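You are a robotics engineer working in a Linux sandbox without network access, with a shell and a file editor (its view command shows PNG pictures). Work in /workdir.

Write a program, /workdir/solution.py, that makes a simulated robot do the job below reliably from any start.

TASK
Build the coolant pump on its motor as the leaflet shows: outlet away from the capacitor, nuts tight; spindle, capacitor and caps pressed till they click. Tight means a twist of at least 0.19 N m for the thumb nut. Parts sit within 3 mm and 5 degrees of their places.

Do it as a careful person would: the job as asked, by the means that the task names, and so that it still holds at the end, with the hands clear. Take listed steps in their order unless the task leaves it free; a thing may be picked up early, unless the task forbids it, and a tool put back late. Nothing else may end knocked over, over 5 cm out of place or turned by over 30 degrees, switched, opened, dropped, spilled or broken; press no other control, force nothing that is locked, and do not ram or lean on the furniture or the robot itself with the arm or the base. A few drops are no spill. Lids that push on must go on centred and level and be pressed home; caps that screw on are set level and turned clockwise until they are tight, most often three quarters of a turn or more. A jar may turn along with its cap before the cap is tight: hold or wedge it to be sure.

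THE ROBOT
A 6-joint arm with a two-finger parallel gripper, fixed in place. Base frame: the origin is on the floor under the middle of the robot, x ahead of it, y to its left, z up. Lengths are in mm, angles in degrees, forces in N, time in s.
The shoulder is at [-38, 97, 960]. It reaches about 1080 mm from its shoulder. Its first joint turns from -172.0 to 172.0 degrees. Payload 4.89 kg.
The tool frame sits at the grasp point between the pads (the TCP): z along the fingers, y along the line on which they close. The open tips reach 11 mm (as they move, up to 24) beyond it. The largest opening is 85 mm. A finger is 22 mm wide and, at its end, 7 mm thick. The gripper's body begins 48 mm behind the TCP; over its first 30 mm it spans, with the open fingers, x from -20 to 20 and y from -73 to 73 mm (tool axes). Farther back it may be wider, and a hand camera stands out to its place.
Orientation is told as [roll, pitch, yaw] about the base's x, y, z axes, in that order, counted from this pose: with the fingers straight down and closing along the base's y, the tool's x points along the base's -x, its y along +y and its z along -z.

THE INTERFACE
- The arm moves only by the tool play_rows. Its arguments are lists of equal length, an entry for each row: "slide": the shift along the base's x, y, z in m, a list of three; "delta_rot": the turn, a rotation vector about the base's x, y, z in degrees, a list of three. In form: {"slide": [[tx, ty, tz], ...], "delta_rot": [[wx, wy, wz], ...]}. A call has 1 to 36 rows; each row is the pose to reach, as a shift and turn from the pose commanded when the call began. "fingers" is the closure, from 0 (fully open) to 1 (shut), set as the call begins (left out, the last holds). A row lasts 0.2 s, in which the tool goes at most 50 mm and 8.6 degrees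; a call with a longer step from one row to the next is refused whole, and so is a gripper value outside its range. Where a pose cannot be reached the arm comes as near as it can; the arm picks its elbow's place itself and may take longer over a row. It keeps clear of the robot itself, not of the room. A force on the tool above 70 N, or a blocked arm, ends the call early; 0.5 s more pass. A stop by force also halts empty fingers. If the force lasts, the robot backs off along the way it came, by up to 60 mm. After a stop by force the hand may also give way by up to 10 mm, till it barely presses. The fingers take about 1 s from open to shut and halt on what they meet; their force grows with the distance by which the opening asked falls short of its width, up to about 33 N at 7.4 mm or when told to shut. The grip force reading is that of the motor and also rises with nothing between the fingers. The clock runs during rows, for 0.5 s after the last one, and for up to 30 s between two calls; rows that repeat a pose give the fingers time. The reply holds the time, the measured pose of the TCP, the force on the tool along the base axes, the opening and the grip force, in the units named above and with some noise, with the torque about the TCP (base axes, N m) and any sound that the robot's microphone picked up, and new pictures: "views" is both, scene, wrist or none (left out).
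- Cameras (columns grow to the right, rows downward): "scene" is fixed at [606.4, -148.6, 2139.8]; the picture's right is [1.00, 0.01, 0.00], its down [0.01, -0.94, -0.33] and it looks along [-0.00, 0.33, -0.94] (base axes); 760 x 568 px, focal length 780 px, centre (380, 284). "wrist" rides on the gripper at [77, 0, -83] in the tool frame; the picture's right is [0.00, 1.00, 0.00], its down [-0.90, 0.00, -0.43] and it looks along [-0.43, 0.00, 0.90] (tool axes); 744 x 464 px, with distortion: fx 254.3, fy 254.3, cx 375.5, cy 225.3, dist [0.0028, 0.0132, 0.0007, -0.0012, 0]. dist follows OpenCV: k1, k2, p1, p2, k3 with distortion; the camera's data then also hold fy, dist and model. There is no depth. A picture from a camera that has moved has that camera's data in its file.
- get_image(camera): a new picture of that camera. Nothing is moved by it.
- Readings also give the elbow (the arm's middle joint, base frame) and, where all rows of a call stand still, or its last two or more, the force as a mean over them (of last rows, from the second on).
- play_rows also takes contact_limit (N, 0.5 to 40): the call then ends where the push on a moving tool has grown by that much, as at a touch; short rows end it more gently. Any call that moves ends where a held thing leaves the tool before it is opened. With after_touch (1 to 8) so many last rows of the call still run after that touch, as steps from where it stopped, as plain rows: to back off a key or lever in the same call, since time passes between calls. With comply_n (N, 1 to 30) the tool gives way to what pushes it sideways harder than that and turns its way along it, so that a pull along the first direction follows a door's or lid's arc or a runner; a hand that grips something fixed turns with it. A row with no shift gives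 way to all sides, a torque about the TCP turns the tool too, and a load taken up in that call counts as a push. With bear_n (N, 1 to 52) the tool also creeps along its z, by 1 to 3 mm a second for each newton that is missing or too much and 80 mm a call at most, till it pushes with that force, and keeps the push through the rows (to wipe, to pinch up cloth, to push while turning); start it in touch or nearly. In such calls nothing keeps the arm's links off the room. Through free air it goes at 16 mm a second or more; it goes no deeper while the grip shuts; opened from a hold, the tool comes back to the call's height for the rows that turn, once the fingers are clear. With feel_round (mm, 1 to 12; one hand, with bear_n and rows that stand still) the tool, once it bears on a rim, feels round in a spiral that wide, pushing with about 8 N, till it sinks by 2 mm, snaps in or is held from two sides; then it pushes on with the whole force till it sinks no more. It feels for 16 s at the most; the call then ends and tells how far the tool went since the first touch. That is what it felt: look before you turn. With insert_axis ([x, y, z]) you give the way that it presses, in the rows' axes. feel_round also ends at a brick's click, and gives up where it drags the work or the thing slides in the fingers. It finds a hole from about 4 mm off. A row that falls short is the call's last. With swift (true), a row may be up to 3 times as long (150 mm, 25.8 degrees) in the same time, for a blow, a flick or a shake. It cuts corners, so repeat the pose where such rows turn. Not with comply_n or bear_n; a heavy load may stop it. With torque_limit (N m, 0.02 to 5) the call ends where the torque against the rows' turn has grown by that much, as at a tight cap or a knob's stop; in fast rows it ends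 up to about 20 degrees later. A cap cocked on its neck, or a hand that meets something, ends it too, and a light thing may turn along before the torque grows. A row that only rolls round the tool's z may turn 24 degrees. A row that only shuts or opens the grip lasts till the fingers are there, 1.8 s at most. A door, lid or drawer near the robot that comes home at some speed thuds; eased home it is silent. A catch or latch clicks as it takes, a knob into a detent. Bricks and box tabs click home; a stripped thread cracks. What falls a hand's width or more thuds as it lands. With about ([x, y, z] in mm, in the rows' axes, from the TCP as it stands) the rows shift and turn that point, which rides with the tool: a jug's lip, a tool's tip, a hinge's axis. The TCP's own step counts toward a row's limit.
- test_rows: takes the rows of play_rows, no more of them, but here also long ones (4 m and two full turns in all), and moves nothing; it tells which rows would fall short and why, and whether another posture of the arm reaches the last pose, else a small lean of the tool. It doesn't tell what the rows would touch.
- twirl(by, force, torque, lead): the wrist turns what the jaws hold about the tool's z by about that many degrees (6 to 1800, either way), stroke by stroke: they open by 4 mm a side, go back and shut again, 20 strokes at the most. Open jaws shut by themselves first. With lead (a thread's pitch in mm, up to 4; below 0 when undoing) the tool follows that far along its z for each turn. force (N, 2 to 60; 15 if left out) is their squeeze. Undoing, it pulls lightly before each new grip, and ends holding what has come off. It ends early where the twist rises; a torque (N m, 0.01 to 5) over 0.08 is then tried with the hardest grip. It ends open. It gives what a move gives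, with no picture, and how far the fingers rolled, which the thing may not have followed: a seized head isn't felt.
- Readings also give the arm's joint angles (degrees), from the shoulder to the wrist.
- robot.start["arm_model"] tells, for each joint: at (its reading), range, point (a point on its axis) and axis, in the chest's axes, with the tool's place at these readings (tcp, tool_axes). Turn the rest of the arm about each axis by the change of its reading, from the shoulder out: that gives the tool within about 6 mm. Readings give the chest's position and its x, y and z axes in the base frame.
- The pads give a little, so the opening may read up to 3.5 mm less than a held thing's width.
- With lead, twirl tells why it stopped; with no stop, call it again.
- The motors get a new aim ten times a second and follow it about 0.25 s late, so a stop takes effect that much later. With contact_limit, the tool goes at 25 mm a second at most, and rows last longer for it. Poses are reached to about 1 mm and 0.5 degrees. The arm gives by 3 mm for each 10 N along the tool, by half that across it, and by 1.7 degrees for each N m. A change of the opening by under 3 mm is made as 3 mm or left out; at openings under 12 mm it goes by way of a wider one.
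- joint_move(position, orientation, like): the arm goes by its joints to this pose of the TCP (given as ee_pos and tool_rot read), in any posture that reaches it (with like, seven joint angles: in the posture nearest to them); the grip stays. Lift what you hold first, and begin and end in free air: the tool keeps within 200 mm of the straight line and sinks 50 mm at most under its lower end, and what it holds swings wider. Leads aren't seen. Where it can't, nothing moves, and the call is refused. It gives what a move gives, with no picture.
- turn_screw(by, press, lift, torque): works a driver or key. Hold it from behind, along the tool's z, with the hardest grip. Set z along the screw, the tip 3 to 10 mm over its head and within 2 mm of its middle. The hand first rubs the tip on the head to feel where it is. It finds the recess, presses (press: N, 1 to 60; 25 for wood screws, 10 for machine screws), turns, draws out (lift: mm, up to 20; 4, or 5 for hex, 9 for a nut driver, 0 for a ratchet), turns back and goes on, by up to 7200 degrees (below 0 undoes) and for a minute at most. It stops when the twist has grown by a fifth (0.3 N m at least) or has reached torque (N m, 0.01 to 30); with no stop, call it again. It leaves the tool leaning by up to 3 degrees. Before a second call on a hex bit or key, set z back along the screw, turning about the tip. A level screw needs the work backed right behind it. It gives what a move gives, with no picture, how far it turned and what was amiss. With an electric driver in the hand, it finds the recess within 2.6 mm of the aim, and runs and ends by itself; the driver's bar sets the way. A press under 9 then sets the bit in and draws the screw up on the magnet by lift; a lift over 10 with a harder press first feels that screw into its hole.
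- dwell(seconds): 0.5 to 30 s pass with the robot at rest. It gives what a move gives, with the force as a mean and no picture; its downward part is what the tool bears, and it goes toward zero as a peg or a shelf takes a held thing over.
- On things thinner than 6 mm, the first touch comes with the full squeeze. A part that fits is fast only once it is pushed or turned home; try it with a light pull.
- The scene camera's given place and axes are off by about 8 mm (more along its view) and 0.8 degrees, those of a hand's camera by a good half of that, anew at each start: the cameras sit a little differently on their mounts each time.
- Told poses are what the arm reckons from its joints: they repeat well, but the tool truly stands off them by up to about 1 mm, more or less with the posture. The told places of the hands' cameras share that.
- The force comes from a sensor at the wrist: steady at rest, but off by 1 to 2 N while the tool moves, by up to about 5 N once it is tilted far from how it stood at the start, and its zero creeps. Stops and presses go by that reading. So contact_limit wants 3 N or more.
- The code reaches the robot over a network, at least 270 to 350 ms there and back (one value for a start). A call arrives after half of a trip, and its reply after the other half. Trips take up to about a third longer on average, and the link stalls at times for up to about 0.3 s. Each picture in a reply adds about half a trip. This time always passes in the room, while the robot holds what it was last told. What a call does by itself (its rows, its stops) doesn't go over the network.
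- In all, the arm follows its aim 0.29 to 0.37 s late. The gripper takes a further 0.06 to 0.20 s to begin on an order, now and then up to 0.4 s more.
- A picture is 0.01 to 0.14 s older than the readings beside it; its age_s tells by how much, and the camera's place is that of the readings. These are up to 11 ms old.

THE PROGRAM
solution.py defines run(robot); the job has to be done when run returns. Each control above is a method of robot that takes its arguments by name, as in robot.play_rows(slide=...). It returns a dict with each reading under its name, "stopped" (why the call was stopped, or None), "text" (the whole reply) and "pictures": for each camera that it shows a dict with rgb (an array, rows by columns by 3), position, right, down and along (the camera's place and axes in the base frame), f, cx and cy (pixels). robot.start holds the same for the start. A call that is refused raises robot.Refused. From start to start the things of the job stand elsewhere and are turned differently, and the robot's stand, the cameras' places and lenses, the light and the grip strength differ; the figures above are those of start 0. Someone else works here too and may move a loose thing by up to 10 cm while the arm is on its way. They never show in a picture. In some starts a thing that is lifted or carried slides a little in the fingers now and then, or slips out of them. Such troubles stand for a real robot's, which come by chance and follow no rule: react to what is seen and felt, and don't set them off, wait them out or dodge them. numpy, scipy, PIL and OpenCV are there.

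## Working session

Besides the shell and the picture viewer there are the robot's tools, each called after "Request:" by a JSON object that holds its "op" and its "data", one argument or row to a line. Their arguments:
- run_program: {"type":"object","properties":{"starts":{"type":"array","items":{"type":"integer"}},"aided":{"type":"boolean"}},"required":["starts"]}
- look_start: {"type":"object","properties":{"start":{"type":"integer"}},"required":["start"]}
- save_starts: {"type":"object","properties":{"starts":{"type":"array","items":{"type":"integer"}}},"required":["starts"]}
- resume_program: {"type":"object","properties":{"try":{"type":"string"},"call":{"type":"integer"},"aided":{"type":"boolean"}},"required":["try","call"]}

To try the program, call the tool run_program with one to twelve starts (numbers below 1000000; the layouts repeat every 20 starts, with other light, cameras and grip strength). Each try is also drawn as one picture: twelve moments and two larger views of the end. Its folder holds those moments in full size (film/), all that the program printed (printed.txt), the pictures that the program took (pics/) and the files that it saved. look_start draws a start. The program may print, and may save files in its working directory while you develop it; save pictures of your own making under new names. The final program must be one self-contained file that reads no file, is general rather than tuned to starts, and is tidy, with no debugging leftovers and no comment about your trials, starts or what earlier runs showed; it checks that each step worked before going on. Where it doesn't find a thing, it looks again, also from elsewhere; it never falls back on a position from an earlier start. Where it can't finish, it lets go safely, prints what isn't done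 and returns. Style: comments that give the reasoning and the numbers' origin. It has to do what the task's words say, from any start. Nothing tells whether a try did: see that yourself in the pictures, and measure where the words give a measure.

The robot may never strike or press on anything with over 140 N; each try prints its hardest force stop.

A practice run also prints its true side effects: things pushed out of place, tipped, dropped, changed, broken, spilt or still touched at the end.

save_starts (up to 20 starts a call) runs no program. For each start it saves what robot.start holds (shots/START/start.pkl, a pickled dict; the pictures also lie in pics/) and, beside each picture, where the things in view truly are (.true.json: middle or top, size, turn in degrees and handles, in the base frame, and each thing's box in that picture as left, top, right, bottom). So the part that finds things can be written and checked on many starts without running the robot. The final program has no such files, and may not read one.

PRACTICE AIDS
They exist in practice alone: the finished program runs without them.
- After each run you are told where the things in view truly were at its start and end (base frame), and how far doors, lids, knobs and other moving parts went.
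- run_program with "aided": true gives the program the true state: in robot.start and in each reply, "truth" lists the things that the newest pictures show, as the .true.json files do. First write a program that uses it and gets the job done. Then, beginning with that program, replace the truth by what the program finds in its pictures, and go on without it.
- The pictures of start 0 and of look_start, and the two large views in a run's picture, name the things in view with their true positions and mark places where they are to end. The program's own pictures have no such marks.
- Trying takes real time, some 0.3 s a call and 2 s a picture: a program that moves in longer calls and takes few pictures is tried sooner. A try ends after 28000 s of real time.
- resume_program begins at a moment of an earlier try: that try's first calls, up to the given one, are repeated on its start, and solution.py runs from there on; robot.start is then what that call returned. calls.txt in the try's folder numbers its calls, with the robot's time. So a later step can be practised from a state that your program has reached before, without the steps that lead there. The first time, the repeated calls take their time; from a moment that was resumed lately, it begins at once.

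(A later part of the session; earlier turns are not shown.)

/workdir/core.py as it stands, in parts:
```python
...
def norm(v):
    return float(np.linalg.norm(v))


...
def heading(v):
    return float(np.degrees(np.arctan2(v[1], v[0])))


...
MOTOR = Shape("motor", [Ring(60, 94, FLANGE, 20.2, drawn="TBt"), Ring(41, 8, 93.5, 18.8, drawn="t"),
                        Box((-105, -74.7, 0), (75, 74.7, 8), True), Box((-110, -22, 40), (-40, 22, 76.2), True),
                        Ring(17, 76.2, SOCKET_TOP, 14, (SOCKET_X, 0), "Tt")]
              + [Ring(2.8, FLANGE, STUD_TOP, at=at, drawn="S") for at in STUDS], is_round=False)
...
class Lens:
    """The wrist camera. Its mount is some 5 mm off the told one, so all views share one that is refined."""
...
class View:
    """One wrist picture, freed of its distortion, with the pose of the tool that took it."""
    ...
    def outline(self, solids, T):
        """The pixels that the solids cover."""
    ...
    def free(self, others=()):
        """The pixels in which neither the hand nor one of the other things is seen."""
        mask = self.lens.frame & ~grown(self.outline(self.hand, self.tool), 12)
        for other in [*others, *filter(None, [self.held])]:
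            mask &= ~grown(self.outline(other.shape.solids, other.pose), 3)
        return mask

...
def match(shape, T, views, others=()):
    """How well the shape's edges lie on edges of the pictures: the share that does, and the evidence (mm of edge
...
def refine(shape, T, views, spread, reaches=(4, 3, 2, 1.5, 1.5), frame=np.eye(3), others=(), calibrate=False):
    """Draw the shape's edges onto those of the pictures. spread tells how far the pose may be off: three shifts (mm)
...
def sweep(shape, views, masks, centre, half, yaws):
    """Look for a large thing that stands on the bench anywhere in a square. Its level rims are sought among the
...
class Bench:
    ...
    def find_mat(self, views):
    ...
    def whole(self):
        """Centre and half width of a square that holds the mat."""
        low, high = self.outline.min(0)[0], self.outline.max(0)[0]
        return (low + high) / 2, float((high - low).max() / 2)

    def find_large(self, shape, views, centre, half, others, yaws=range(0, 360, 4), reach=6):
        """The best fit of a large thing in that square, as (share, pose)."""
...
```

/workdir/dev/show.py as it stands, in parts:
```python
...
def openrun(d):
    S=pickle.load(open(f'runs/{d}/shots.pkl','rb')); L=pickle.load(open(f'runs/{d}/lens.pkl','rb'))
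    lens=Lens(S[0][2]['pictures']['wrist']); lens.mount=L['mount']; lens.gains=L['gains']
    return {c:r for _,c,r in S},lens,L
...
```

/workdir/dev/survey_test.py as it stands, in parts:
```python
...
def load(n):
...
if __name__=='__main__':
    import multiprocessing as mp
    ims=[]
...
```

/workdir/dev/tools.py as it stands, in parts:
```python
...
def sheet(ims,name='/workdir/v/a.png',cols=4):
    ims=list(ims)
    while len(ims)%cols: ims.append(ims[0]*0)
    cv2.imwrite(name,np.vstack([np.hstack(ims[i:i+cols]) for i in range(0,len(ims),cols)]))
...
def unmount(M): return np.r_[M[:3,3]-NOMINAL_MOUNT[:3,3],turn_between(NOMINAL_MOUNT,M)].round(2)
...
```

```bash
cd /workdir; cat > dev/t56.py <<'E'
from dev.show import *
d='027_start56'
R,lens,L=openrun(d); print(sorted(R)[:12],lens.gains)
V=[View(R[c],lens) for c in sorted(R) if c<=10]
print([t for t in R[10]['truth'] if 'motor' in t['name']][:2])
ims=[cv2.resize(v.image[:,:,::-1].astype('u1'),(496,309)) for v in V]
sheet(ims,cols=3)
b=Bench(); b.find_mat(V); print(b.whole())
found=sweep(MOTOR,V,[v.free() for v in V],*b.whole(),range(0,360,4))
for s,T in found[:8]: print(s,T[:3,3],heading(T[:3,0]))
print(b.find_large(MOTOR,V,*b.whole(),[]))
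E
python3 -m dev.t56; grep -i "motor" all_truth.txt | sed -n 1,60p | cut -c1-200 | grep -v capac | head -22
```

```text
[2, 3, 4, 5, 6, 7, 8, 9, 10, 12, 13, 14] [0.91 0.98 1.03]
[{'name': 'pump motor', 'centre': [518.0, 500.0, 816.0], 'size': [185.0, 150.0, 153.0], 'yaw': 25.0, 'tilt': 0, 'foot_top_z': [740.0, 893.0]}, {'name': 'motor capacitor', 'centre': [371.0, 459.0, 752.0], 'size': [25.0, 25.0, 58.0], 'yaw': -111.0, 'tilt': 90, 'foot_top_z': [740.0, 765.0]}]
(array([628., 544.], dtype=float32), 636.0)
90.09479 [540. 504. 740.] 24.000000000000004
85.15761 [540. 504. 740.] 20.0
84.23313 [540. 508. 740.] 28.0
73.24419 [540. 508. 740.] 32.0
71.247284 [540. 500. 740.] 16.0
59.971287 [544. 504. 740.] 12.0
50.281624 [540. 504. 740.] -68.0
50.16964 [540. 504. 740.] -156.00000000000003
(0.2291328594282873, array([[  0.91,  -0.41,   0.  , 539.98],
       [  0.41,   0.91,   0.  , 504.58],
       [ -0.  ,   0.  ,   1.  , 740.  ],
       [  0.  ,   0.  ,   0.  ,   1.  ]]))
   pump motor [582.0, 394.0, 816.0] [185.0, 150.0, 153.0] -45.0 0 [740.0, 893.0] 
   pump motor [518.0, 434.0, 816.0] [185.0, 150.0, 153.0] 54.0 0 [740.0, 893.0] 
   pump motor [330.0, 437.0, 816.0] [185.0, 150.0, 153.0] 168.0 0 [740.0, 893.0] 
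   pump motor [485.0, 357.0, 816.0] [185.0, 150.0, 153.0] 50.0 0 [740.0, 893.0] 
   pump motor [443.0, 442.0, 816.0] [185.0, 150.0, 153.0] 60.0 0 [740.0, 893.0] 
   pump motor [433.0, 307.0, 816.0] [185.0, 150.0, 153.0] 46.0 0 [740.0, 893.0] 
   pump motor [621.0, 488.0, 816.0] [185.0, 150.0, 153.0] 50.0 0 [740.0, 893.0] 
   pump motor [524.0, 559.0, 816.0] [185.0, 150.0, 153.0] -46.0 0 [740.0, 893.0] 
   pump motor [560.0, 452.0, 816.0] [185.0, 150.0, 153.0] 47.0 0 [740.0, 893.0] 
   pump motor [532.0, 573.0, 816.0] [185.0, 150.0, 153.0] 44.0 0 [740.0, 893.0] 
   pump motor [511.0, 465.0, 816.0] [185.0, 150.0, 153.0] -45.0 0 [740.0, 893.0] 
   pump motor [510.0, 410.0, 816.0] [185.0, 150.0, 153.0] -53.0 0 [740.0, 893.0] 
   pump motor [481.0, 295.0, 816.0] [185.0, 150.0, 153.0] -48.0 0 [740.0, 893.0] 
   pump motor [496.0, 341.0, 816.0] [185.0, 150.0, 153.0] -50.0 0 [740.0, 893.0] 
   pump motor [396.0, 348.0, 816.0] [185.0, 150.0, 153.0] -179.0 0 [740.0, 893.0] 
   pump motor [531.0, 518.0, 816.0] [185.0, 150.0, 153.0] 46.0 0 [740.0, 893.0] 
   pump motor [518.0, 500.0, 816.0] [185.0, 150.0, 153.0] 25.0 0 [740.0, 893.0] 
   pump motor [472.0, 365.0, 816.0] [185.0, 150.0, 153.0] 131.0 0 [740.0, 893.0] 
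   pump motor [497.0, 340.0, 816.0] [185.0, 150.0, 153.0] 16.0 0 [740.0, 893.0] 
   pump motor [393.0, 379.0, 816.0] [185.0, 150.0, 153.0] -49.0 0 [740.0, 893.0] 
```

View /workdir/v/a.png

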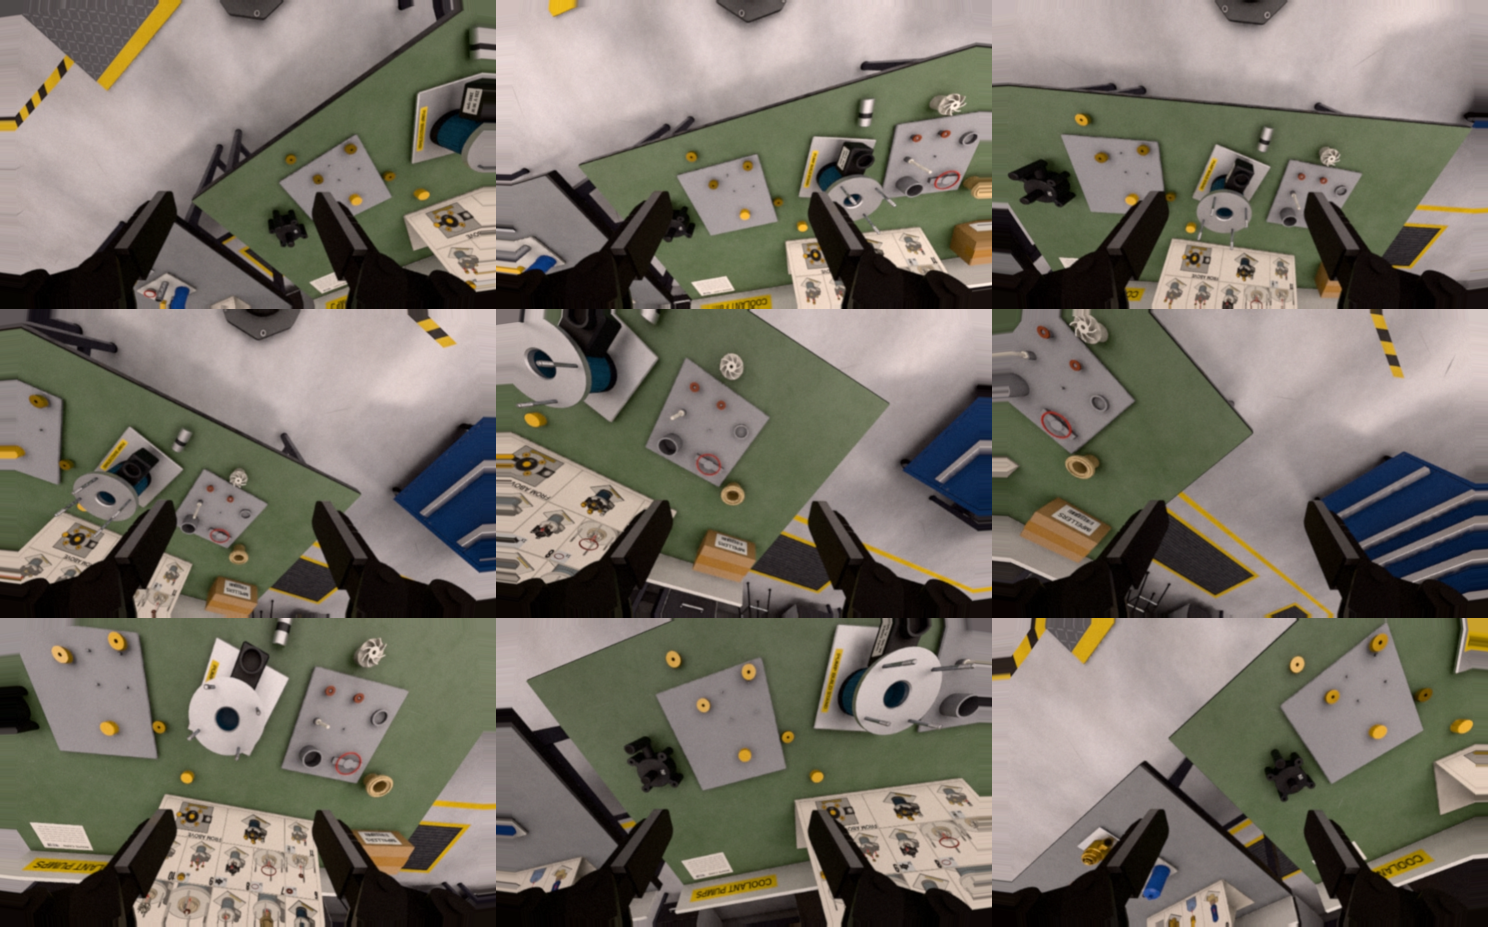

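```bash
cd /workdir; cat > dev/t56.py <<'E'
from dev.show import *
import multiprocessing as mp
def g(d):
    cv2.setNumThreads(1)
    S=pickle.load(open(f'runs/{d}/shots.pkl','rb')); L=pickle.load(open(f'runs/{d}/lens.pkl','rb'))
    lens=Lens(S[0][2]['pictures']['wrist']); lens.gains=L['gains']
    rs=[]
    for _,c,r in S:
        if abs(r['ee_pos'][2]-1050)>3 or len(rs)>=9: break
        rs.append(r)
    V=[View(r,lens) for r in rs]; nxt=View(S[len(rs)][2],lens)
    b=Bench(); b.find_mat(V)
    sh,T=b.find_large(MOTOR,V,*b.whole(),[])
    one=lambda T: match(MOTOR,refine(MOTOR,T,[nxt],(4,4,0,0,0,2),(5,4,3,2,1.5,1.5)),[nxt])[0]
    s1=one(T)
    near=sorted(V,key=lambda v:norm(v.eye-T[:3,3]))[:5]
    T2=refine(MOTOR,T,near,(8,8,0,0,0,3),(8,6,4,3,2,1.5,1.5),calibrate=True)
    return f"{d} {len(V)} share {sh:.2f} one {s1:.2f} -> {match(MOTOR,T2,near)[0]:.2f} one {one(T2):.2f} rough {unmount(lens.mount)} fine {unmount(L['mount'])}"
if __name__=='__main__':
    ds=[os.path.basename(p) for p in sorted(glob.glob('runs/02[67]_*'))]
    with mp.Pool(2) as P:
        for o in P.imap(g,ds): print(o,flush=True)
E
sed -i 's/^import multiprocessing as mp/import multiprocessing as mp,os/' dev/t56.py; python3 -m dev.t56
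```

```text
026_start0 8 share 0.31 one 0.32 -> 0.68 one 0.56 rough [-0.1  -0.47  4.6   0.36  0.56 -0.49] fine [-0.27 -0.32  4.3   0.32  0.76 -0.41]
026_start1 9 share 0.45 one 0.61 -> 0.66 one 0.65 rough [ 2.76  1.16  0.53 -0.56 -0.28  0.14] fine [ 1.43  2.17  0.02 -0.47 -0.02  0.06]
026_start12 9 share 0.36 one 0.76 -> 0.59 one 0.80 rough [ 1.1  -1.73  3.17  0.19  0.23 -0.32] fine [0. 0. 0. 0. 0. 0.]
026_start14 9 share 0.44 one 0.90 -> 0.74 one 0.88 rough [-0.21  4.19  3.49 -0.16  0.09 -0.01] fine [ 0.05  5.86  3.64 -0.09  0.25 -0.21]
026_start4 9 share 0.35 one 0.00 -> 0.71 one 0.00 rough [-5.35  2.1   6.68 -0.08 -0.16  0.26] fine [-7.22  1.89  5.96 -0.05  0.11  0.2 ]
026_start7 9 share 0.28 one 0.31 -> 0.47 one 0.63 rough [ 3.27 -0.02  8.75  0.12  0.11 -0.23] fine [-7.4  -4.47 10.79  0.18  0.27 -0.24]
026_start8 9 share 0.35 one 0.00 -> 0.70 one 0.00 rough [-0.1   2.61 10.59  0.28  0.37 -0.09] fine [ 0.27  2.98 10.61  0.28  0.56 -0.09]
026_start9 9 share 0.30 one 0.47 -> 0.66 one 0.63 rough [ 4.82  3.06 -5.71 -0.07 -0.06  0.35] fine [ 4.81  2.87 -5.59 -0.02 -0.03  0.35]
027_start41 9 share 0.44 one 0.71 -> 0.71 one 0.79 rough [ 0.65 -3.12 -3.34  0.26  0.03  0.03] fine [ 0.16 -2.86 -3.9   0.2  -0.02  0.12]
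027_start42 9 share 0.35 one 0.41 -> 0.62 one 0.55 rough [ 0.36 -3.65  5.62  0.34 -0.3   0.08] fine [ 0.21 -3.03  5.4   0.24 -0.22 -0.1 ]
027_start43 8 share 0.55 one 0.59 -> 0.70 one 0.67 rough [-1.16 -1.95 -2.02  0.44 -0.03  0.06] fine [-2.76 -1.22 -2.89  0.38  0.16  0.14]
027_start44 9 share 0.40 one 0.59 -> 0.71 one 0.71 rough [-0.98  5.1   5.48  0.12 -0.1  -0.14] fine [-0.85  4.28  5.76  0.11 -0.05 -0.1 ]
027_start45 9 share 0.46 one 0.00 -> 0.63 one 0.00 rough [-0.21  0.79  3.91 -0.03  0.18 -0.04] fine [-0.21  0.61  3.81  0.06  0.3   0.01]
027_start46 9 share 0.44 one 0.54 -> 0.72 one 0.69 rough [-1.69 -1.11 -4.59 -0.08  0.1  -0.23] fine [-0.07 -0.3  -4.35 -0.07 -0.04 -0.2 ]
027_start49 8 share 0.31 one 0.42 -> 0.66 one 0.67 rough [-6.44  0.91 10.46 -0.41  0.24  0.07] fine [-5.67  0.96 10.84 -0.26  0.11  0.14]
027_start50 9 share 0.59 one 0.64 -> 0.76 one 0.64 rough [ 0.27  1.    1.85 -0.23 -0.26  0.  ] fine [ 0.34  0.78  1.58 -0.18 -0.21 -0.03]
027_start51 9 share 0.58 one 0.00 -> 0.64 one 0.00 rough [-0.93  2.04 -0.98 -0.05  0.04 -0.32] fine [-2.    2.44 -1.55 -0.04  0.37 -0.41]
027_start52 9 share 0.42 one 0.00 -> 0.69 one 0.00 rough [-4.28  0.   -0.09  0.45 -0.31 -0.43] fine [-4.81  0.43 -0.83  0.51 -0.04 -0.39]
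027_start55 8 share 0.65 one 0.70 -> 0.70 one 0.69 rough [ 3.18  0.21  0.15 -0.1  -0.28 -0.02] fine [ 2.35  0.   -0.45  0.   -0.01 -0.09]
027_start56 9 share 0.23 one 0.39 -> 0.44 one 0.60 rough [-4.36  3.22  8.26  0.18  0.97 -0.33] fine [0. 0. 0. 0. 0. 0.]
```

```bash
cd /workdir; sed -n 1,30p runs/027_start49/log.txt | cut -c1-330; sed -n 86,100p runs/027_start46/log.txt | cut -c1-300; cat > dev/t49.py <<'E'
from dev.show import *
R,lens,L=openrun('027_start49'); print([c for c in sorted(R) if c<60])
ims=[]
for c in (32,33,34,35):
    v=View(R[c],lens); ims.append(v.image[:,:,::-1].astype('u1')); 
R,lens,L=openrun('027_start46'); print([c for c in sorted(R) if 200<c<226])
for c in (206,216):
    if c in R: v=View(R[c],lens); ims.append(v.image[:,:,::-1].astype('u1'))
sheet(ims,cols=2)
E
python3 -m dev.t49
```

```text
[10 43] pump d [-0.8 -2.3  0. ] 0.25 sh 0.43
[16 75] survey [('thrust', 302, 563), ('thrust', 257, 602), ('spindl', 341, 609), ('seal', 309, 734), ('someth', 421, 1091), ('someth', 1111, 449), ('casing', 723, 411), ('capaci', 1071, 223), ('someth', 1009, 153), ('someth', 1128, 277), ('magnet', 478, 706), ('someth', 934, 82), ('impell', 1138, 552), ('impell', 605, 1043), ('
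[16 75] recovered
[20 121] inspect magnet can -> magnet can at [478.2 706.6 763.6] err [-0.8  0.6  0.6] lean 68/68 sh 0.72 ev 534
[27 151] hold d [-0.5 -0.   0.2] -1 sh 0.58 0.00 w 57.00 at [484.8 700.8 807.3] err [-0.2  0.8  0.3] lean 68/68
[27 151] picked tilt 17.95 slant -50.00 width 57.00
[35 197] TROUBLE Trouble('there is no room to set the magnet can down')
[45 237] survey [('thrust', 302, 563), ('thrust', 257, 602), ('spindl', 341, 609), ('seal', 309, 734), ('someth', 426, 1091), ('someth', 1112, 450), ('casing', 723, 411), ('capaci', 1027, 143), ('capaci', 983, 97), ('capaci', 933, 48), ('someth', 1099, 261), ('capaci', 1122, 585), ('capaci', 271, 830), ('port c', 517, 319), ('po
[53 309] TROUBLE Trouble('there is no room to set the magnet can down')
[63 349] survey [('thrust', 302, 563), ('thrust', 257, 602), ('spindl', 341, 609), ('seal', 309, 734), ('someth', 420, 1092), ('someth', 1112, 450), ('casing', 723, 411), ('someth', 992, 136), ('someth', 1073, 219), ('impell', 940, 61), ('capaci', 1134, 282), ('capaci', 872, 4), ('capaci', 271, 830), ('port c', 517, 319), ('port
[71 421] TROUBLE Trouble('there is no room to set the magnet can down')
[81 460] survey [('thrust', 303, 563), ('thrust', 257, 602), ('spindl', 341, 609), ('seal', 310, 734), ('someth', 421, 1091), ('someth', 1112, 450), ('casing', 723, 411), ('someth', 983, 130), ('someth', 1075, 223), ('impell', 924, 46), ('impell', 1143, 267), ('capaci', 271, 830), ('port c', 517, 319), ('impell', 878, 6), ('port
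[89 532] TROUBLE Trouble('there is no room to set the magnet can down')
[99 572] survey [('thrust', 303, 563), ('thrust', 257, 602), ('spindl', 341, 609), ('seal', 310, 734), ('someth', 421, 1093), ('someth', 1111, 449), ('casing', 723, 411), ('someth', 992, 135), ('someth', 1078, 224), ('capaci', 936, 45), ('impell', 1137, 262), ('capaci', 880, -5), ('capaci', 271, 830), ('capaci', 1120, 585), ('po
[107 644] TROUBLE Trouble('there is no room to set the magnet can down')
[117 683] survey [('thrust', 302, 563), ('thrust', 257, 602), ('spindl', 341, 609), ('seal', 310, 734), ('someth', 421, 1093), ('someth', 1111, 448), ('casing', 723, 411), ('someth', 993, 136), ('someth', 1074, 220), ('impell', 936, 55), ('impell', 1138, 265), ('impell', 844, -3), ('port c', 517, 319), ('capaci', 271, 830), ('po
[125 756] TROUBLE Trouble('there is no room to set the magnet can down')
[135 795] survey [('thrust', 302, 563), ('thrust', 257, 602), ('spindl', 341, 609), ('seal', 310, 734), ('someth', 422, 1091), ('someth', 1111, 449), ('casing', 723, 411), ('someth', 992, 137), ('someth', 1075, 222), ('impell', 936, 56), ('impell', 1113, 257), ('impell', 867, 21), ('capaci', 271, 830), ('port c', 517, 319), ('po
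[143 868] TROUBLE Trouble('there is no room to set the magnet can down')
[143 868] Traceback (most recent call last):
  File "/workdir/dev/job.py", line 95, in drive
    rec.tag=str(k); f.do(g['STEPS'][k]); checkpoint(k+1)
                    ~~~~^^^^^^^^^^^^^^^
  File "solution.py", line 1875, in do
    raise Trouble(f"the {step.shape.name} could not be fitted")
<run_path>.Trouble: the magnet can could not be fitted

[152 898] set down tilt 17.95 at [132. 800. 764.] err [ -1.   0. -70.] lean 67/68
[191 782] lower False 125.82 [-0.4 -0.8  2.7] off [-0.1  0.6] 0
[195 791] pump d [-0.2  0.  -0. ] 0.01 sh 0.64
[195 791] locate [0.2 0.4 0.6] 0.99 0.71 0.94
[195 791] == state 5 call 195 real 1079
[199 811] inspect seal -> seal at [375.3 689.  761.1] err [ 0.3  0.  -0.9] lean 0/0 sh 0.79 ev 379
[206 838] hold d [-0.4  0.3  0.1] 0 sh 0.85 -0.01 w 5.60 at [374.7 689.1 806. ] err [-0.3  0.1 -1. ] lean 0/0
[206 838] picked tilt 0.00 slant 0.00 width 5.60
[206 838] TROUBLE Trouble('forced')
[216 877] survey [('someth', 535, 1042), ('casing', 789, 267), ('someth', 1209, 412), ('port c', 698, 388), ('port c', 636, 230), ('capaci', 497, 625), ('thumb ', 764, 456), ('thumb ', 791, 70), ('thumb ', 581, 220), ('port c', 400, 1085), ('thumb ', 753, 133)]
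[216 877] TROUBLE Trouble('there is no room to set the seal down')
[224 934] survey [('someth', 534, 1039), ('casing', 788, 266), ('someth', 1208, 411), ('port c', 698, 388), ('capaci', 497, 625), ('port c', 636, 230), ('thumb ', 764, 456), ('thumb ', 790, 70), ('thumb ', 581, 220), ('port c', 397, 1085), ('thumb ', 753, 132), ('thumb ', 404, 1090)]
[224 934] TROUBLE Trouble('there is no room to set the seal down')
[232 993] survey [('someth', 533, 1040), ('casing', 789, 266), ('someth', 1208, 412), ('port c', 698, 388), ('port c', 636, 230), ('capaci', 497, 625), ('thumb ', 764, 456), ('thumb ', 791, 69), ('port c', 401, 1084), ('thumb ', 581, 220), ('thumb ', 753, 132)]
[232 993] TROUBLE Trouble('there is no room to set the seal down')
[240 1051] survey [('someth', 533, 1041), ('someth', 797, 259), ('someth', 1209, 411), ('port c', 698, 388), ('capaci', 497, 625), ('port c', 636, 230), ('thumb ', 764, 456), ('someth', 421, 1092), ('thumb ', 791, 70), ('thumb ', 581, 220), ('thumb ', 753, 133)]
[2, 3, 4, 5, 6, 7, 8, 9, 10, 11, 12, 13, 14, 15, 16, 18, 19, 20, 23, 27, 29, 31, 33, 35, 38, 39, 40, 41, 42, 43, 44, 45, 47, 49, 51, 53, 56, 57, 58, 59]Traceback (most recent call last):
  File "<frozen runpy>", line 203, in _run_module_as_main
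  File "<frozen runpy>", line 88, in _run_code
  File "/workdir/dev/t49.py", line 5, in <module>
    v=View(R[c],lens); ims.append(v.image[:,:,::-1].astype('u1'));
           ~^^^
KeyError: 32
```

View /workdir/v/a.png

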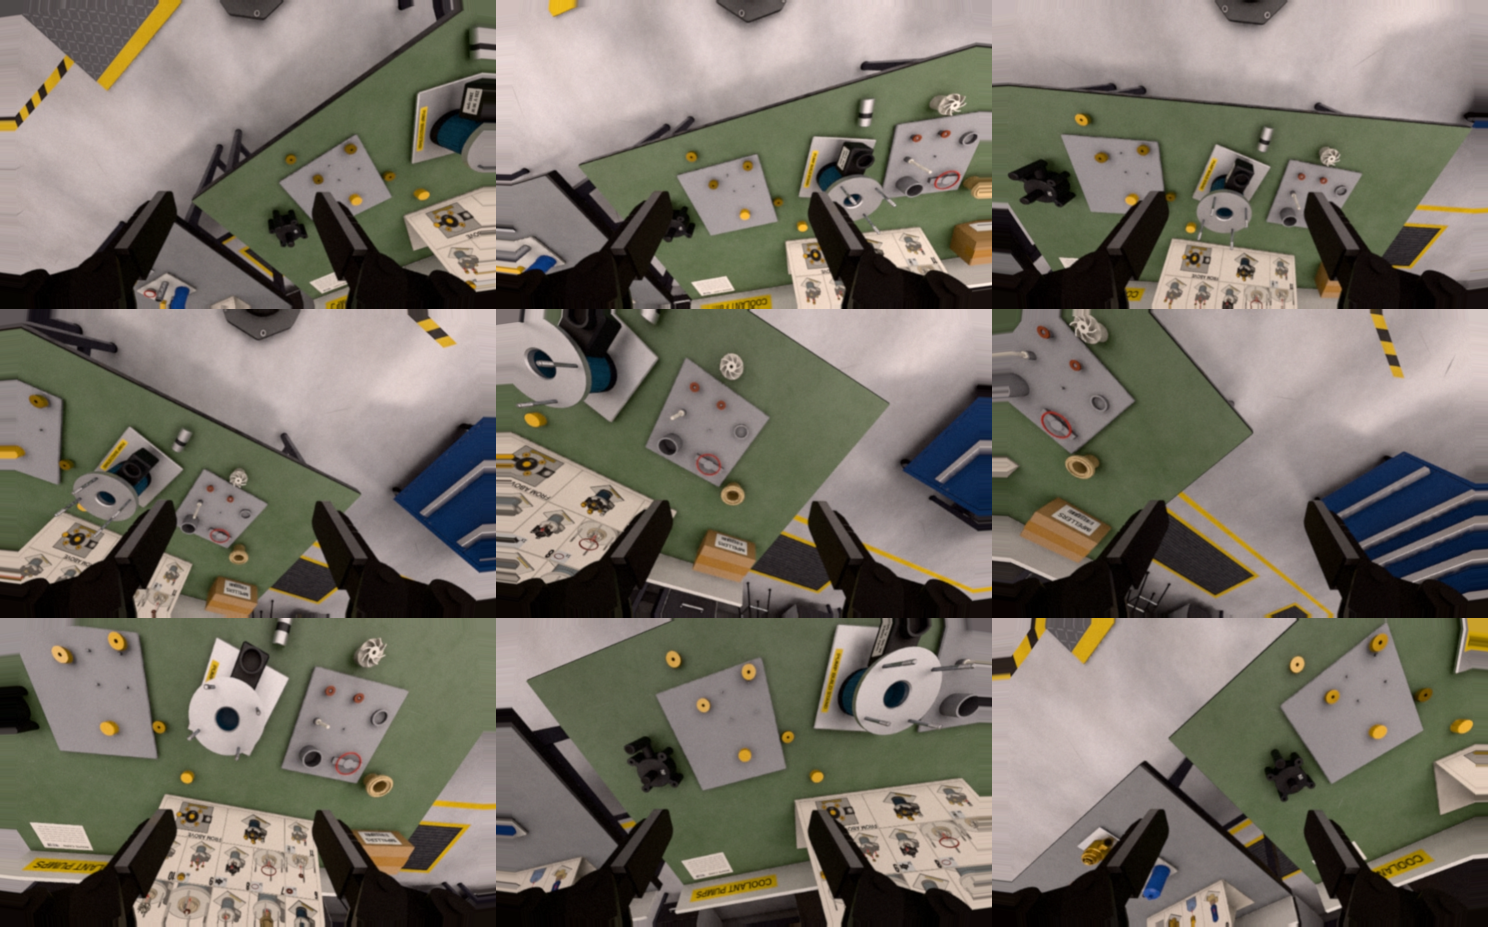

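```bash
cd /workdir; cat > dev/t49.py <<'E'
from dev.show import *
R,lens,L=openrun('027_start49')
ims=[]
pal=np.array([(0,160,0),(170,170,170),(30,30,30),(0,220,255),(0,0,255)],'u1')
for c in (29,31,4):
    v=View(R[c],lens); print(v.tool[:3,3]); ims+=[v.image[:,:,::-1].astype('u1'),pal[v.colours]]
sheet(ims,cols=2)
V=[View(R[c],lens) for c in range(2,10)]
b=Bench(); b.find_mat(V); print(b.outline[:,0].tolist())
E
python3 -m dev.t49
```

```text
[586.9 139.7 849.9]
[706.7  20.  849.9]
[ 242.2  443.9 1050.5]
[[1248.0, 424.0], [560.0, 1112.0], [544.0, 1120.0], [296.0, 1144.0], [248.0, 1104.0], [200.0, 1056.0], [-80.0, 768.0], [-80.0, 744.0], [736.0, -72.0], [752.0, -80.0], [760.0, -80.0], [776.0, -72.0], [1240.0, 392.0], [1248.0, 408.0]]
```

View /workdir/v/a.png

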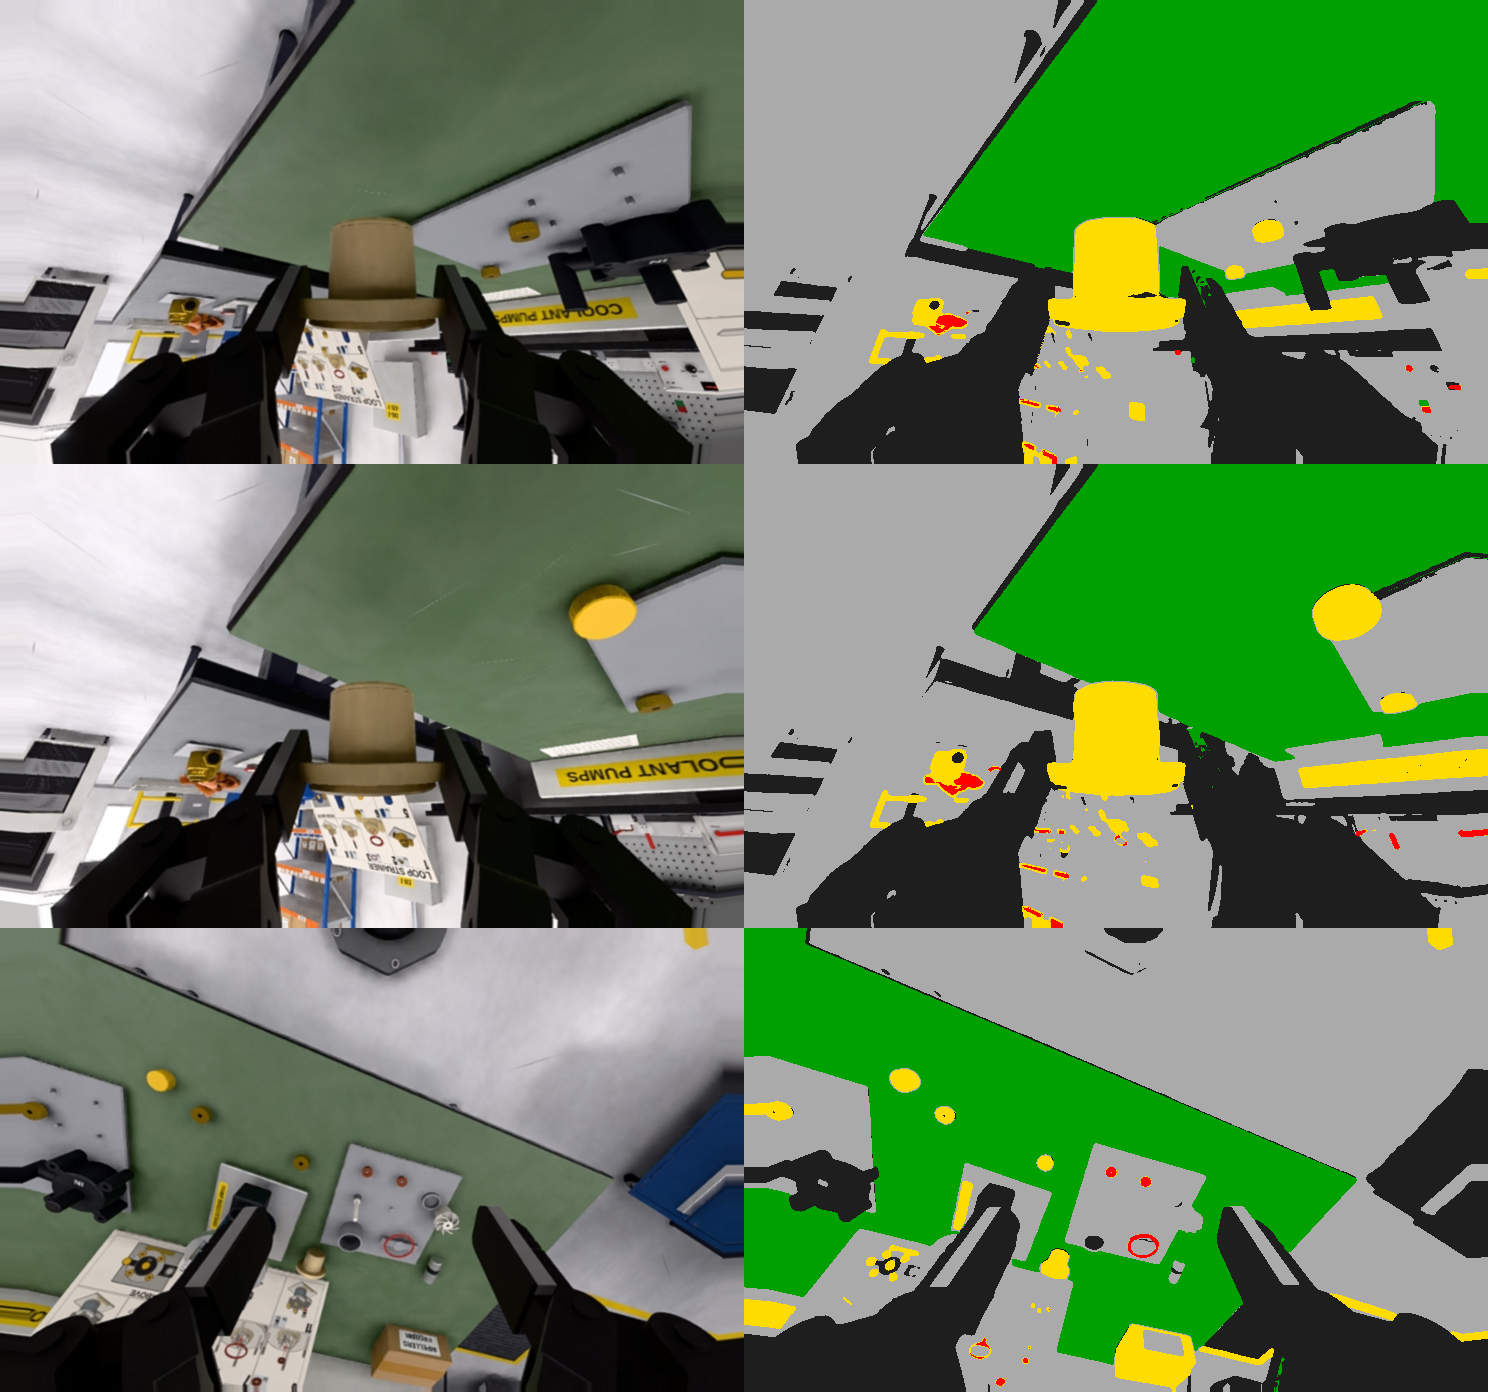

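```bash
cd /workdir; sed -n 40,52p runs/027_start43/log.txt | cut -c1-200;  sed -n 72,90p runs/027_start43/log.txt | cut -c1-260; cat runs/027_start43/replies.txt; sed -n 70,100p runs/027_start52/log.txt | cut -c1-260; cat runs/027_start52/replies.txt; cat runs/027_start41/replies.txt | grep -v twirl;  cat runs/027_start44/replies.txt | grep -v twirl
```

```text
[111 525] hold d [-0.2 -0.1  0.1] 0 sh 0.57 0.01 w 17.70 at [324.4 592.4 805.7] err [ 0.4  0.4 -0.3] lean 0/0
[111 525] picked tilt 0.00 slant 0.00 width 17.70
[111 525] TROUBLE Trouble('forced')
[121 564] survey [('thrust', 276, 627), ('seal', 317, 763), ('someth', 443, 1046), ('someth', 1146, 412), ('casing', 776, 379), ('impell', 617, 566), ('port c', 614, 479), ('port c', 565, 201), ('thum
[128 619] set down tilt 0.00 at [180.  544.  741.5] err [  0.    0.  -70.5] lean 0/0
[128 619] recovered
[130 627] pump d [-0.   0.3 -0. ] -0.19 sh 0.61
[130 627] locate [ 0.3 -0.  -3.5] 0.39 0.72 0.00
[134 649] inspect thrust washer -> thrust washer at [275.6 627.5 761.2] err [0.6 0.5 0.2] lean 0/0 sh 0.75 ev 121
[141 674] hold d [-0.5 -0.1  0. ] 0 sh 0.57 0.02 w 18.10 at [275.8 627.  806.2] err [0.8 0.  0.2] lean 0/0
[141 674] picked tilt 0.00 slant 0.00 width 18.10
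[142 680] hold d [-0.4 -0.1  0. ] 0 sh 0.55 0.01 w 18.10 at [496.7 370.5 915.8] err [ 0.7  0.5 -0.2] lean 0/0
[142 680] pump d [0.1 0.2 0. ] -0.06 sh 0.64
[175 785] pump d [-0.2  0.1  0. ] 0.03 sh 0.63
[176 789] press touch 123.23
[177 794] bear 25  [-3.6 -1.4 21.4] 10.80 1
[179 797] pressed 25 117.33 10.80 0
[180 802] bear 38  [-3.8 -1.5 26.1] 11.20 1
[182 806] pressed 38 89.33 11.20 0
[186 816] pump d [ 0.  0. -0.] 0.05 sh 0.58
[186 816] locate [0.6 0.6 0.1] 1.47 0.77 1.00
[186 816] == state 4 call 186 real 1121
[190 838] inspect thrust washer -> thrust washer at [179.4 543.9 741.9] err [ 0.4 -0.1  0.9] lean 0/0 sh 0.68 ev 64
[196 856] TROUBLE Trouble('the fingers did not close on the thrust washer')
[198 859] TROUBLE Trouble('the part slipped out of the fingers')
[212 913] survey [('seal', 317, 763), ('someth', 447, 1039), ('casing', 775, 378), ('capaci', 1149, 347), ('capaci', 1088, 398), ('capaci', 1121, 371), ('port c', 614, 479), ('port c', 565, 201), ('capaci', 1104, 459), ('thumb ', 617, 173), ('capaci', 189, 662
[212 913] recovered
[216 969] inspect thrust washer -> thrust washer at [179.1 544.2 741.7] err [0.1 0.2 0.7] lean 0/0 sh 0.73 ev 76
[222 993] TROUBLE Trouble('the fingers did not close on the thrust washer')
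[223 995] TROUBLE Trouble('the part slipped out of the fingers')
[237 1050] survey [('seal', 317, 763), ('someth', 447, 1039), ('casing', 775, 378), ('capaci', 1146, 344), ('capaci', 1110, 386), ('someth', 1087, 429), ('port c', 615, 479), ('port c', 565, 201), ('thumb ', 617, 173), ('thumb ', 400, 456), ('capaci', 189, 662
[237 1050] recovered
[95] play_rows ee_pos: [496.7, 371.1, 883.9] | gripper_width: 6.1 | heard: snap
[198] play_rows ee_pos: [178.4, 543.4, 778.1] | gripper_width: 4.0 | stopped in row 3: the held thing left the tool; the commanded pose is now the measured one
[223] play_rows ee_pos: [179.1, 544.2, 767.3] | gripper_width: 4.0 | stopped in row 3: the held thing left the tool; the commanded pose is now the measured one
[249] play_rows ee_pos: [178.9, 545.6, 778.2] | gripper_width: 4.0 | stopped in row 3: the held thing left the tool; the commanded pose is now the measured one
[132 491] == state 5 call 132 real 741
[136 513] inspect seal -> seal at [326.5 570.7 761.1] err [ 0.5 -0.3 -0.9] lean 0/0 sh 0.82 ev 403
[143 542] hold d [-1.   0.3  0. ] 0 sh 0.83 -0.02 w 5.50 at [327.4 570.5 805.9] err [ 0.4 -0.5 -1.1] lean 0/1
[143 542] picked tilt -0.00 slant 0.00 width 5.50
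[144 547] TROUBLE Trouble('the part slipped out of the fingers')
[156 589] survey [('someth', 478, 904), ('someth', 1136, 249), ('casing', 770, 172), ('seal', 393, 438), ('port c', 605, 61), ('port c', 549, 89), ('capaci', 215, 696), ('thumb ', 710, 56), ('thumb ', 780, 21), ('thumb ', 623, 242), ('capaci', 1078, 324), ('th
[156 589] recovered
[158 628] pump d [ 0.2  0.  -0. ] -0.12 sh 0.64
[158 628] locate [-0.2  0.  -2.6] 0.52 0.59 0.00
[162 649] inspect seal -> seal at [393.5 438.7 749.9] err [ 0.5 -0.3 -1.1] lean 18/18 sh 0.84 ev 425
[168 676] TROUBLE Trouble('the fingers did not close on the seal')
[169 677] TROUBLE Trouble('the part slipped out of the fingers')
[182 724] survey [('someth', 459, 914), ('someth', 1145, 270), ('casing', 770, 172), ('someth', 409, 1022), ('seal', 395, 433), ('capaci', 215, 696), ('port c', 549, 89), ('port c', 605, 61), ('thumb ', 710, 56), ('thumb ', 623, 242), ('thumb ', 615, 378), ('t
[182 724] recovered
[186 777] inspect seal -> seal at [394.8 434.2 748.6] err [ 0.8  0.2 -1.4] lean 15/16 sh 0.84 ev 427
[194 814] hold d [-0.1  0.2  0.1] 0 sh 0.83 0.00 w 5.50 at [399.7 434.9 792.8] err [-0.3 -0.1 -1.2] lean 15/16
[194 814] picked tilt 13.91 slant 0.00 width 5.50
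[196 825] hold d [-0.   0.2  0.3] 0 sh 0.79 -0.00 w 5.50 at [492.7 282.1 915.4] err [ 0.7  0.1 -1.6] lean 0/1
[196 825] pump d [ 0.2  0.4 -0. ] -0.03 sh 0.65
[198 829] hold d [-0.   0.2  0.3] 0 sh 0.78 0.01 w 5.50 at [492.8 282.  885.2] err [ 0.8 -0.  -0.8] lean 0/1
[198 829] pump d [ 0.  -0.1 -0. ] -0.01 sh 0.67
[200 835] lower False 129.48 [-1.1 -0.4  0.9] off [ 0.1 -0.3] 0
[201 836] TROUBLE Trouble('the part slipped out of the fingers')
[213 874] survey [('someth', 466, 929), ('someth', 1146, 270), ('casing', 771, 171), ('capaci', 215, 696), ('port c', 605, 61), ('port c', 549, 89), ('thumb ', 710, 56), ('thumb ', 624, 242), ('thumb ', 780, 21), ('thumb ', 616, 377)]
[213 874] recovered
[215 913] pump d [0.  0.1 0. ] -0.01 sh 0.57
[215 913] locate [ 0.3 -0.3 -2.2] 1.09 0.49 0.09
[225 948] survey [('someth', 467, 932), ('someth', 1145, 270), ('casing', 771, 172), ('capaci', 215, 696), ('port c', 605, 61), ('port c', 549, 89), ('thumb ', 710, 56), ('thumb ', 624, 242), ('thumb ', 780, 21), ('thumb ', 616, 377)]
[256 1089] TROUBLE Trouble('no seal is to be seen')
[269 1160] survey [('someth', 466, 917), ('casing', 770, 171), ('someth', 1127, 237), ('port c', 600, 910), ('capaci', 215, 696), ('port c', 605, 61), ('port c', 549, 89), ('thumb ', 587, 899), ('thumb ', 710, 56), ('thumb ', 623, 242), ('thumb ', 780, 21), ('
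[269 1160] recovered
[53] play_rows ee_pos: [492.9, 282.6, 884.2] | gripper_width: 6.0 | heard: snap
[144] play_rows ee_pos: [428.5, 407.0, 939.6] | gripper_width: 0.0 | heard: thud | stopped in row 18: the held thing left the tool; the commanded pose is now the measured one
[169] play_rows ee_pos: [370.5, 430.2, 778.0] | gripper_width: 2.9 | stopped in row 1: the held thing left the tool; the commanded pose is now the measured one
[201] play_rows ee_pos: [475.0, 300.9, 894.6] | gripper_width: 0.0 | stopped in row 1: the held thing left the tool; the commanded pose is now the measured one
[53] play_rows ee_pos: [528.5, 448.5, 884.1] | gripper_width: 6.1 | heard: snap
[195] play_rows ee_pos: [320.6, 378.5, 815.0] | gripper_width: 0.0 | stopped in row 11: the held thing left the tool; the commanded pose is now the measured one
[222] play_rows ee_pos: [281.0, 398.2, 940.1] | gripper_width: 0.0 | stopped in row 5: the held thing left the tool; the commanded pose is now the measured one
[340] play_rows ee_pos: [666.3, -60.3, 892.5] | gripper_width: 0.0 | heard: thud | stopped in row 2: the held thing left the tool; the commanded pose is now the measured one
[379] play_rows ee_pos: [528.4, 448.6, 945.4] | gripper_width: 0.0 | heard: snap
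[401] play_rows ee_pos: [570.5, 504.7, 931.4] | gripper_width: 33.6 | heard: snap
[451] play_rows ee_pos: [475.1, 374.9, 902.5] | gripper_width: 0.0 | heard: snap | stops so far: 1, the hardest at 70 N | stopped in row 4: the force on the tool passed its limit at 70 N (the readings are from after the stop); the commanded pose is now the measured one
[54] play_rows ee_pos: [451.3, 456.5, 884.2] | gripper_width: 5.9 | heard: snap
[239] play_rows ee_pos: [411.3, 167.8, 906.8] | gripper_width: 0.0 | stopped in row 4: the held thing left the tool; the commanded pose is now the measured one
[339] play_rows ee_pos: [637.4, -32.6, 966.2] | gripper_width: 0.0 | heard: thud | stopped in row 30: the held thing left the tool; the commanded pose is now the measured one
[340] play_rows ee_pos: [637.4, -32.5, 966.2] | gripper_width: 3.9 | heard: thud
[367] play_rows ee_pos: [40.4, 479.1, 1050.0] | gripper_width: 0.0 | heard: thud | stopped in row 7: the held thing left the tool; the commanded pose is now the measured one
[368] play_rows ee_pos: [40.2, 479.1, 1050.0] | gripper_width: 3.9 | heard: thud, thud, thud
```

```bash
cd /workdir; grep -h "press touch\|bear\|pressed" runs/027_start41/log.txt; tail -22 runs/027_start41/log.txt | cut -c1-200; for s in 42 50 51 55 45 46 52; do echo == $s; grep -h "press touch\|bear\|pressed" runs/027_start$s/log.txt; done
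```

```text
[103 406] press touch 89.53
[104 411] bear 25  [-4.1 -2.5 23. ] 10.90 1
[106 414] pressed 25 89.43 10.90 0
[178 653] press touch 104.80
[179 658] bear 25  [-3.7 -3.  23. ] 0.00 1
[181 661] pressed 25 104.70 0.00 0
[378 2110] press touch 166.50
[379 2115] bear 25  [-3.7 -2.1 22.7] 0.00 2
[381 2118] pressed 25 165.40 0.00 1
[408 2207] press touch 166.50
[409 2212] bear 25  [-4.8 -2.5 22.9] 0.00 3
[411 2215] pressed 25 166.50 0.00 0
[412 2220] bear 38  [-6.2 -3.3 33.9] 0.00 3
[414 2223] pressed 38 166.50 0.00 0
[415 2228] bear 52  [-7.5 -4.3 45.1] 0.00 3
[417 2232] pressed 52 166.30 0.00 0
[450 2352] press touch 84.60
[451 2354] bear 25 stopped in row 4: the force on the tool passed its limit at  [-2.2 -1.8 11.4] 0.00 4
[453 2357] pressed 25 80.60 0.00 1
[421 2240] pump d [ 0.1  0.1 -0. ] -0.02 sh 0.68
[421 2240] locate [ 0.4 -0.2  0.9] 1.01 0.78 1.00
[421 2240] == state 13 call 421 real 3719
[425 2261] inspect capacitor -> capacitor at [407.8 625.2 752.3] err [-0.2  1.2  0.3] lean 90/90 sh 0.69 ev 257
[434 2301] hold d [-0.  -0.1 -0.2] 0 sh 0.53 -0.02 w 25.00 at [413.3 632.2 796.4] err [-0.7  0.2 -0.6] lean 90/90
[434 2301] picked tilt 34.51 slant -55.00 width 25.00
[436 2312] hold d [-0.1  0.  -0.1] 0 sh 0.52 0.07 w 25.00 at [473.8 375.8 968.9] err [ 0.8  0.8 -0.1] lean 1/1
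[436 2312] pump d [0.2 0.2 0. ] 0.22 sh 0.64
[438 2318] hold d [ 0.   0.  -0.2] 0 sh 0.55 0.01 w 25.00 at [474.4 375.7 873. ] err [ 0.4  0.7 -0. ] lean 0/1
[438 2318] pump d [ 0.7  1.3 -0. ] 0.14 sh 0.53
[441 2326] lower False 86.27 [-2.3  0.9  4.5] off [-0.7 -0.1] 0
[442 2329] lower True 83.64 [0.6 3.2 0. ] off [ 0.7 -0.6] 0
[446 2340] pump d [-0.8 -1.6 -0. ] -0.32 sh 0.66
[446 2340] locate [0.1 0.1 2.8] 1.19 0.74 0.96
[448 2345] pump d [ 0.3  0.3 -0. ] 0.11 sh 0.65
[449 2348] pump d [-0.   0.1  0. ] 0.02 sh 0.65
[450 2352] press touch 84.60
[451 2354] bear 25 stopped in row 4: the force on the tool passed its limit at  [-2.2 -1.8 11.4] 0.00 4
[453 2357] pressed 25 80.60 0.00 1
[457 2366] pump d [-0.3 -0.4 -0. ] -0.10 sh 0.65
[457 2366] locate [ 0.4  0.2 -0.8] 0.34 0.76 0.97
[457 2366] == state 14 call 457 real 3887
== 42
[106 400] press touch 90.44
[107 404] bear 25  [-3.8 -4.3 23. ] 11.30 1
[109 408] pressed 25 89.24 10.80 0
[180 648] press touch 104.40
[181 653] bear 25  [-3.2 -4.5 23.4] 0.00 1
[183 656] pressed 25 104.40 0.00 0
[312 1737] press touch 166.00
[313 1742] bear 25  [-3.7 -4.  22.9] 0.00 2
[315 1745] pressed 25 164.90 0.00 1
[344 1837] press touch 166.00
[345 1841] bear 25  [-3.6 -3.7 23. ] 0.00 2
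[347 1845] pressed 25 166.10 0.00 0
[348 1849] bear 38  [-4.2 -5.7 34.2] 0.00 3
[350 1853] pressed 38 164.90 0.00 1
== 50
[102 398] press touch 89.83
[103 402] bear 25  [-4.3 -2.6 22.9] 10.40 1
[105 406] pressed 25 89.73 10.40 0
[175 644] press touch 104.79
[176 649] bear 25  [-4.6 -2.8 23. ] 0.00 1
[178 652] pressed 25 104.79 0.00 0
[308 1767] press touch 166.49
[309 1771] bear 25  [-4.2 -2.3 22.3] 0.00 2
[311 1775] pressed 25 165.29 0.00 1
[339 1864] press touch 166.29
[340 1868] bear 25  [-4.3 -1.7 22.5] 0.00 3
[342 1872] pressed 25 165.29 0.00 1
[374 1992] press touch 85.39
[375 1997] bear 25  [-4.3 -2.7 21.6] 0.00 4
[377 2000] pressed 25 80.69 0.00 1
== 51
[104 412] press touch 89.59
[105 416] bear 25  [-3.6 -1.6 23.1] 11.20 1
[107 420] pressed 25 89.39 11.20 0
[177 662] press touch 104.45
[178 667] bear 25  [-4.2 -2.3 23.1] 0.00 1
[180 671] pressed 25 104.45 0.00 0
[324 1876] press touch 166.05
[325 1881] bear 25  [-3.9 -2.2 22.8] 0.00 2
[327 1884] pressed 25 164.95 0.00 1
[354 1970] press touch 166.15
[355 1975] bear 25  [-5.  -1.9 22.7] 0.00 3
[357 1978] pressed 25 164.95 0.00 1
== 55
[101 408] press touch 89.54
[102 413] bear 25  [-3.7 -1.9 23. ] 10.70 1
[104 416] pressed 25 89.24 10.70 0
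[174 662] press touch 104.60
[175 667] bear 25  [-3.3 -1.9 23. ] 0.00 1
[177 670] pressed 25 104.60 0.00 0
[292 1728] press touch 166.30
[293 1733] bear 25  [-3.4 -1.5 22.5] 0.00 2
[295 1736] pressed 25 165.00 0.00 1
[322 1827] press touch 166.21
[323 1832] bear 25  [-2.3 -1.4 22.4] 0.00 3
[325 1836] pressed 25 165.11 0.00 1
== 45
[148 619] press touch 120.65
[149 624] bear 25  [-2.1 -0.3 17.7] 11.10 1
[151 627] pressed 25 102.75 10.80 0
[152 632] bear 38  [-3.1 -0.5 30.7] 11.10 1
[154 636] pressed 38 89.55 11.10 0
[223 880] press touch 104.51
[224 884] bear 25  [-4.9 -1.7 23.4] 0.00 1
[226 888] pressed 25 104.51 0.00 0
[344 1976] press touch 166.31
[345 1981] bear 25  [-4.5 -3.2 22.9] 0.00 2
[347 1984] pressed 25 165.21 0.00 1
[376 2087] press touch 166.51
[377 2092] bear 25  [-4.8 -1.9 22.6] 0.00 3
[379 2096] pressed 25 165.31 0.00 1
[475 2525] press touch 77.91
[476 2530] bear 25  [-1.9 -0.6 12.3] 0.00 3
[478 2533] pressed 25 27.51 0.00 0
[479 2538] bear 38  [-6.3 -2.8 34.9] 0.00 3
[481 2542] pressed 38 27.41 0.00 0
[482 2546] bear 52  [-9.3 -3.7 46.8] 0.00 3
[484 2550] pressed 52 27.31 0.00 0
== 46
[139 575] press touch 90.43
[140 579] bear 25  [-4.2 -3.1 22.7] 10.90 1
[142 583] pressed 25 89.83 10.90 0
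== 52
[105 409] press touch 90.01
[106 414] bear 25  [-5.1 -1.6 23.1] 10.80 1
[108 417] pressed 25 89.51 10.80 0
```

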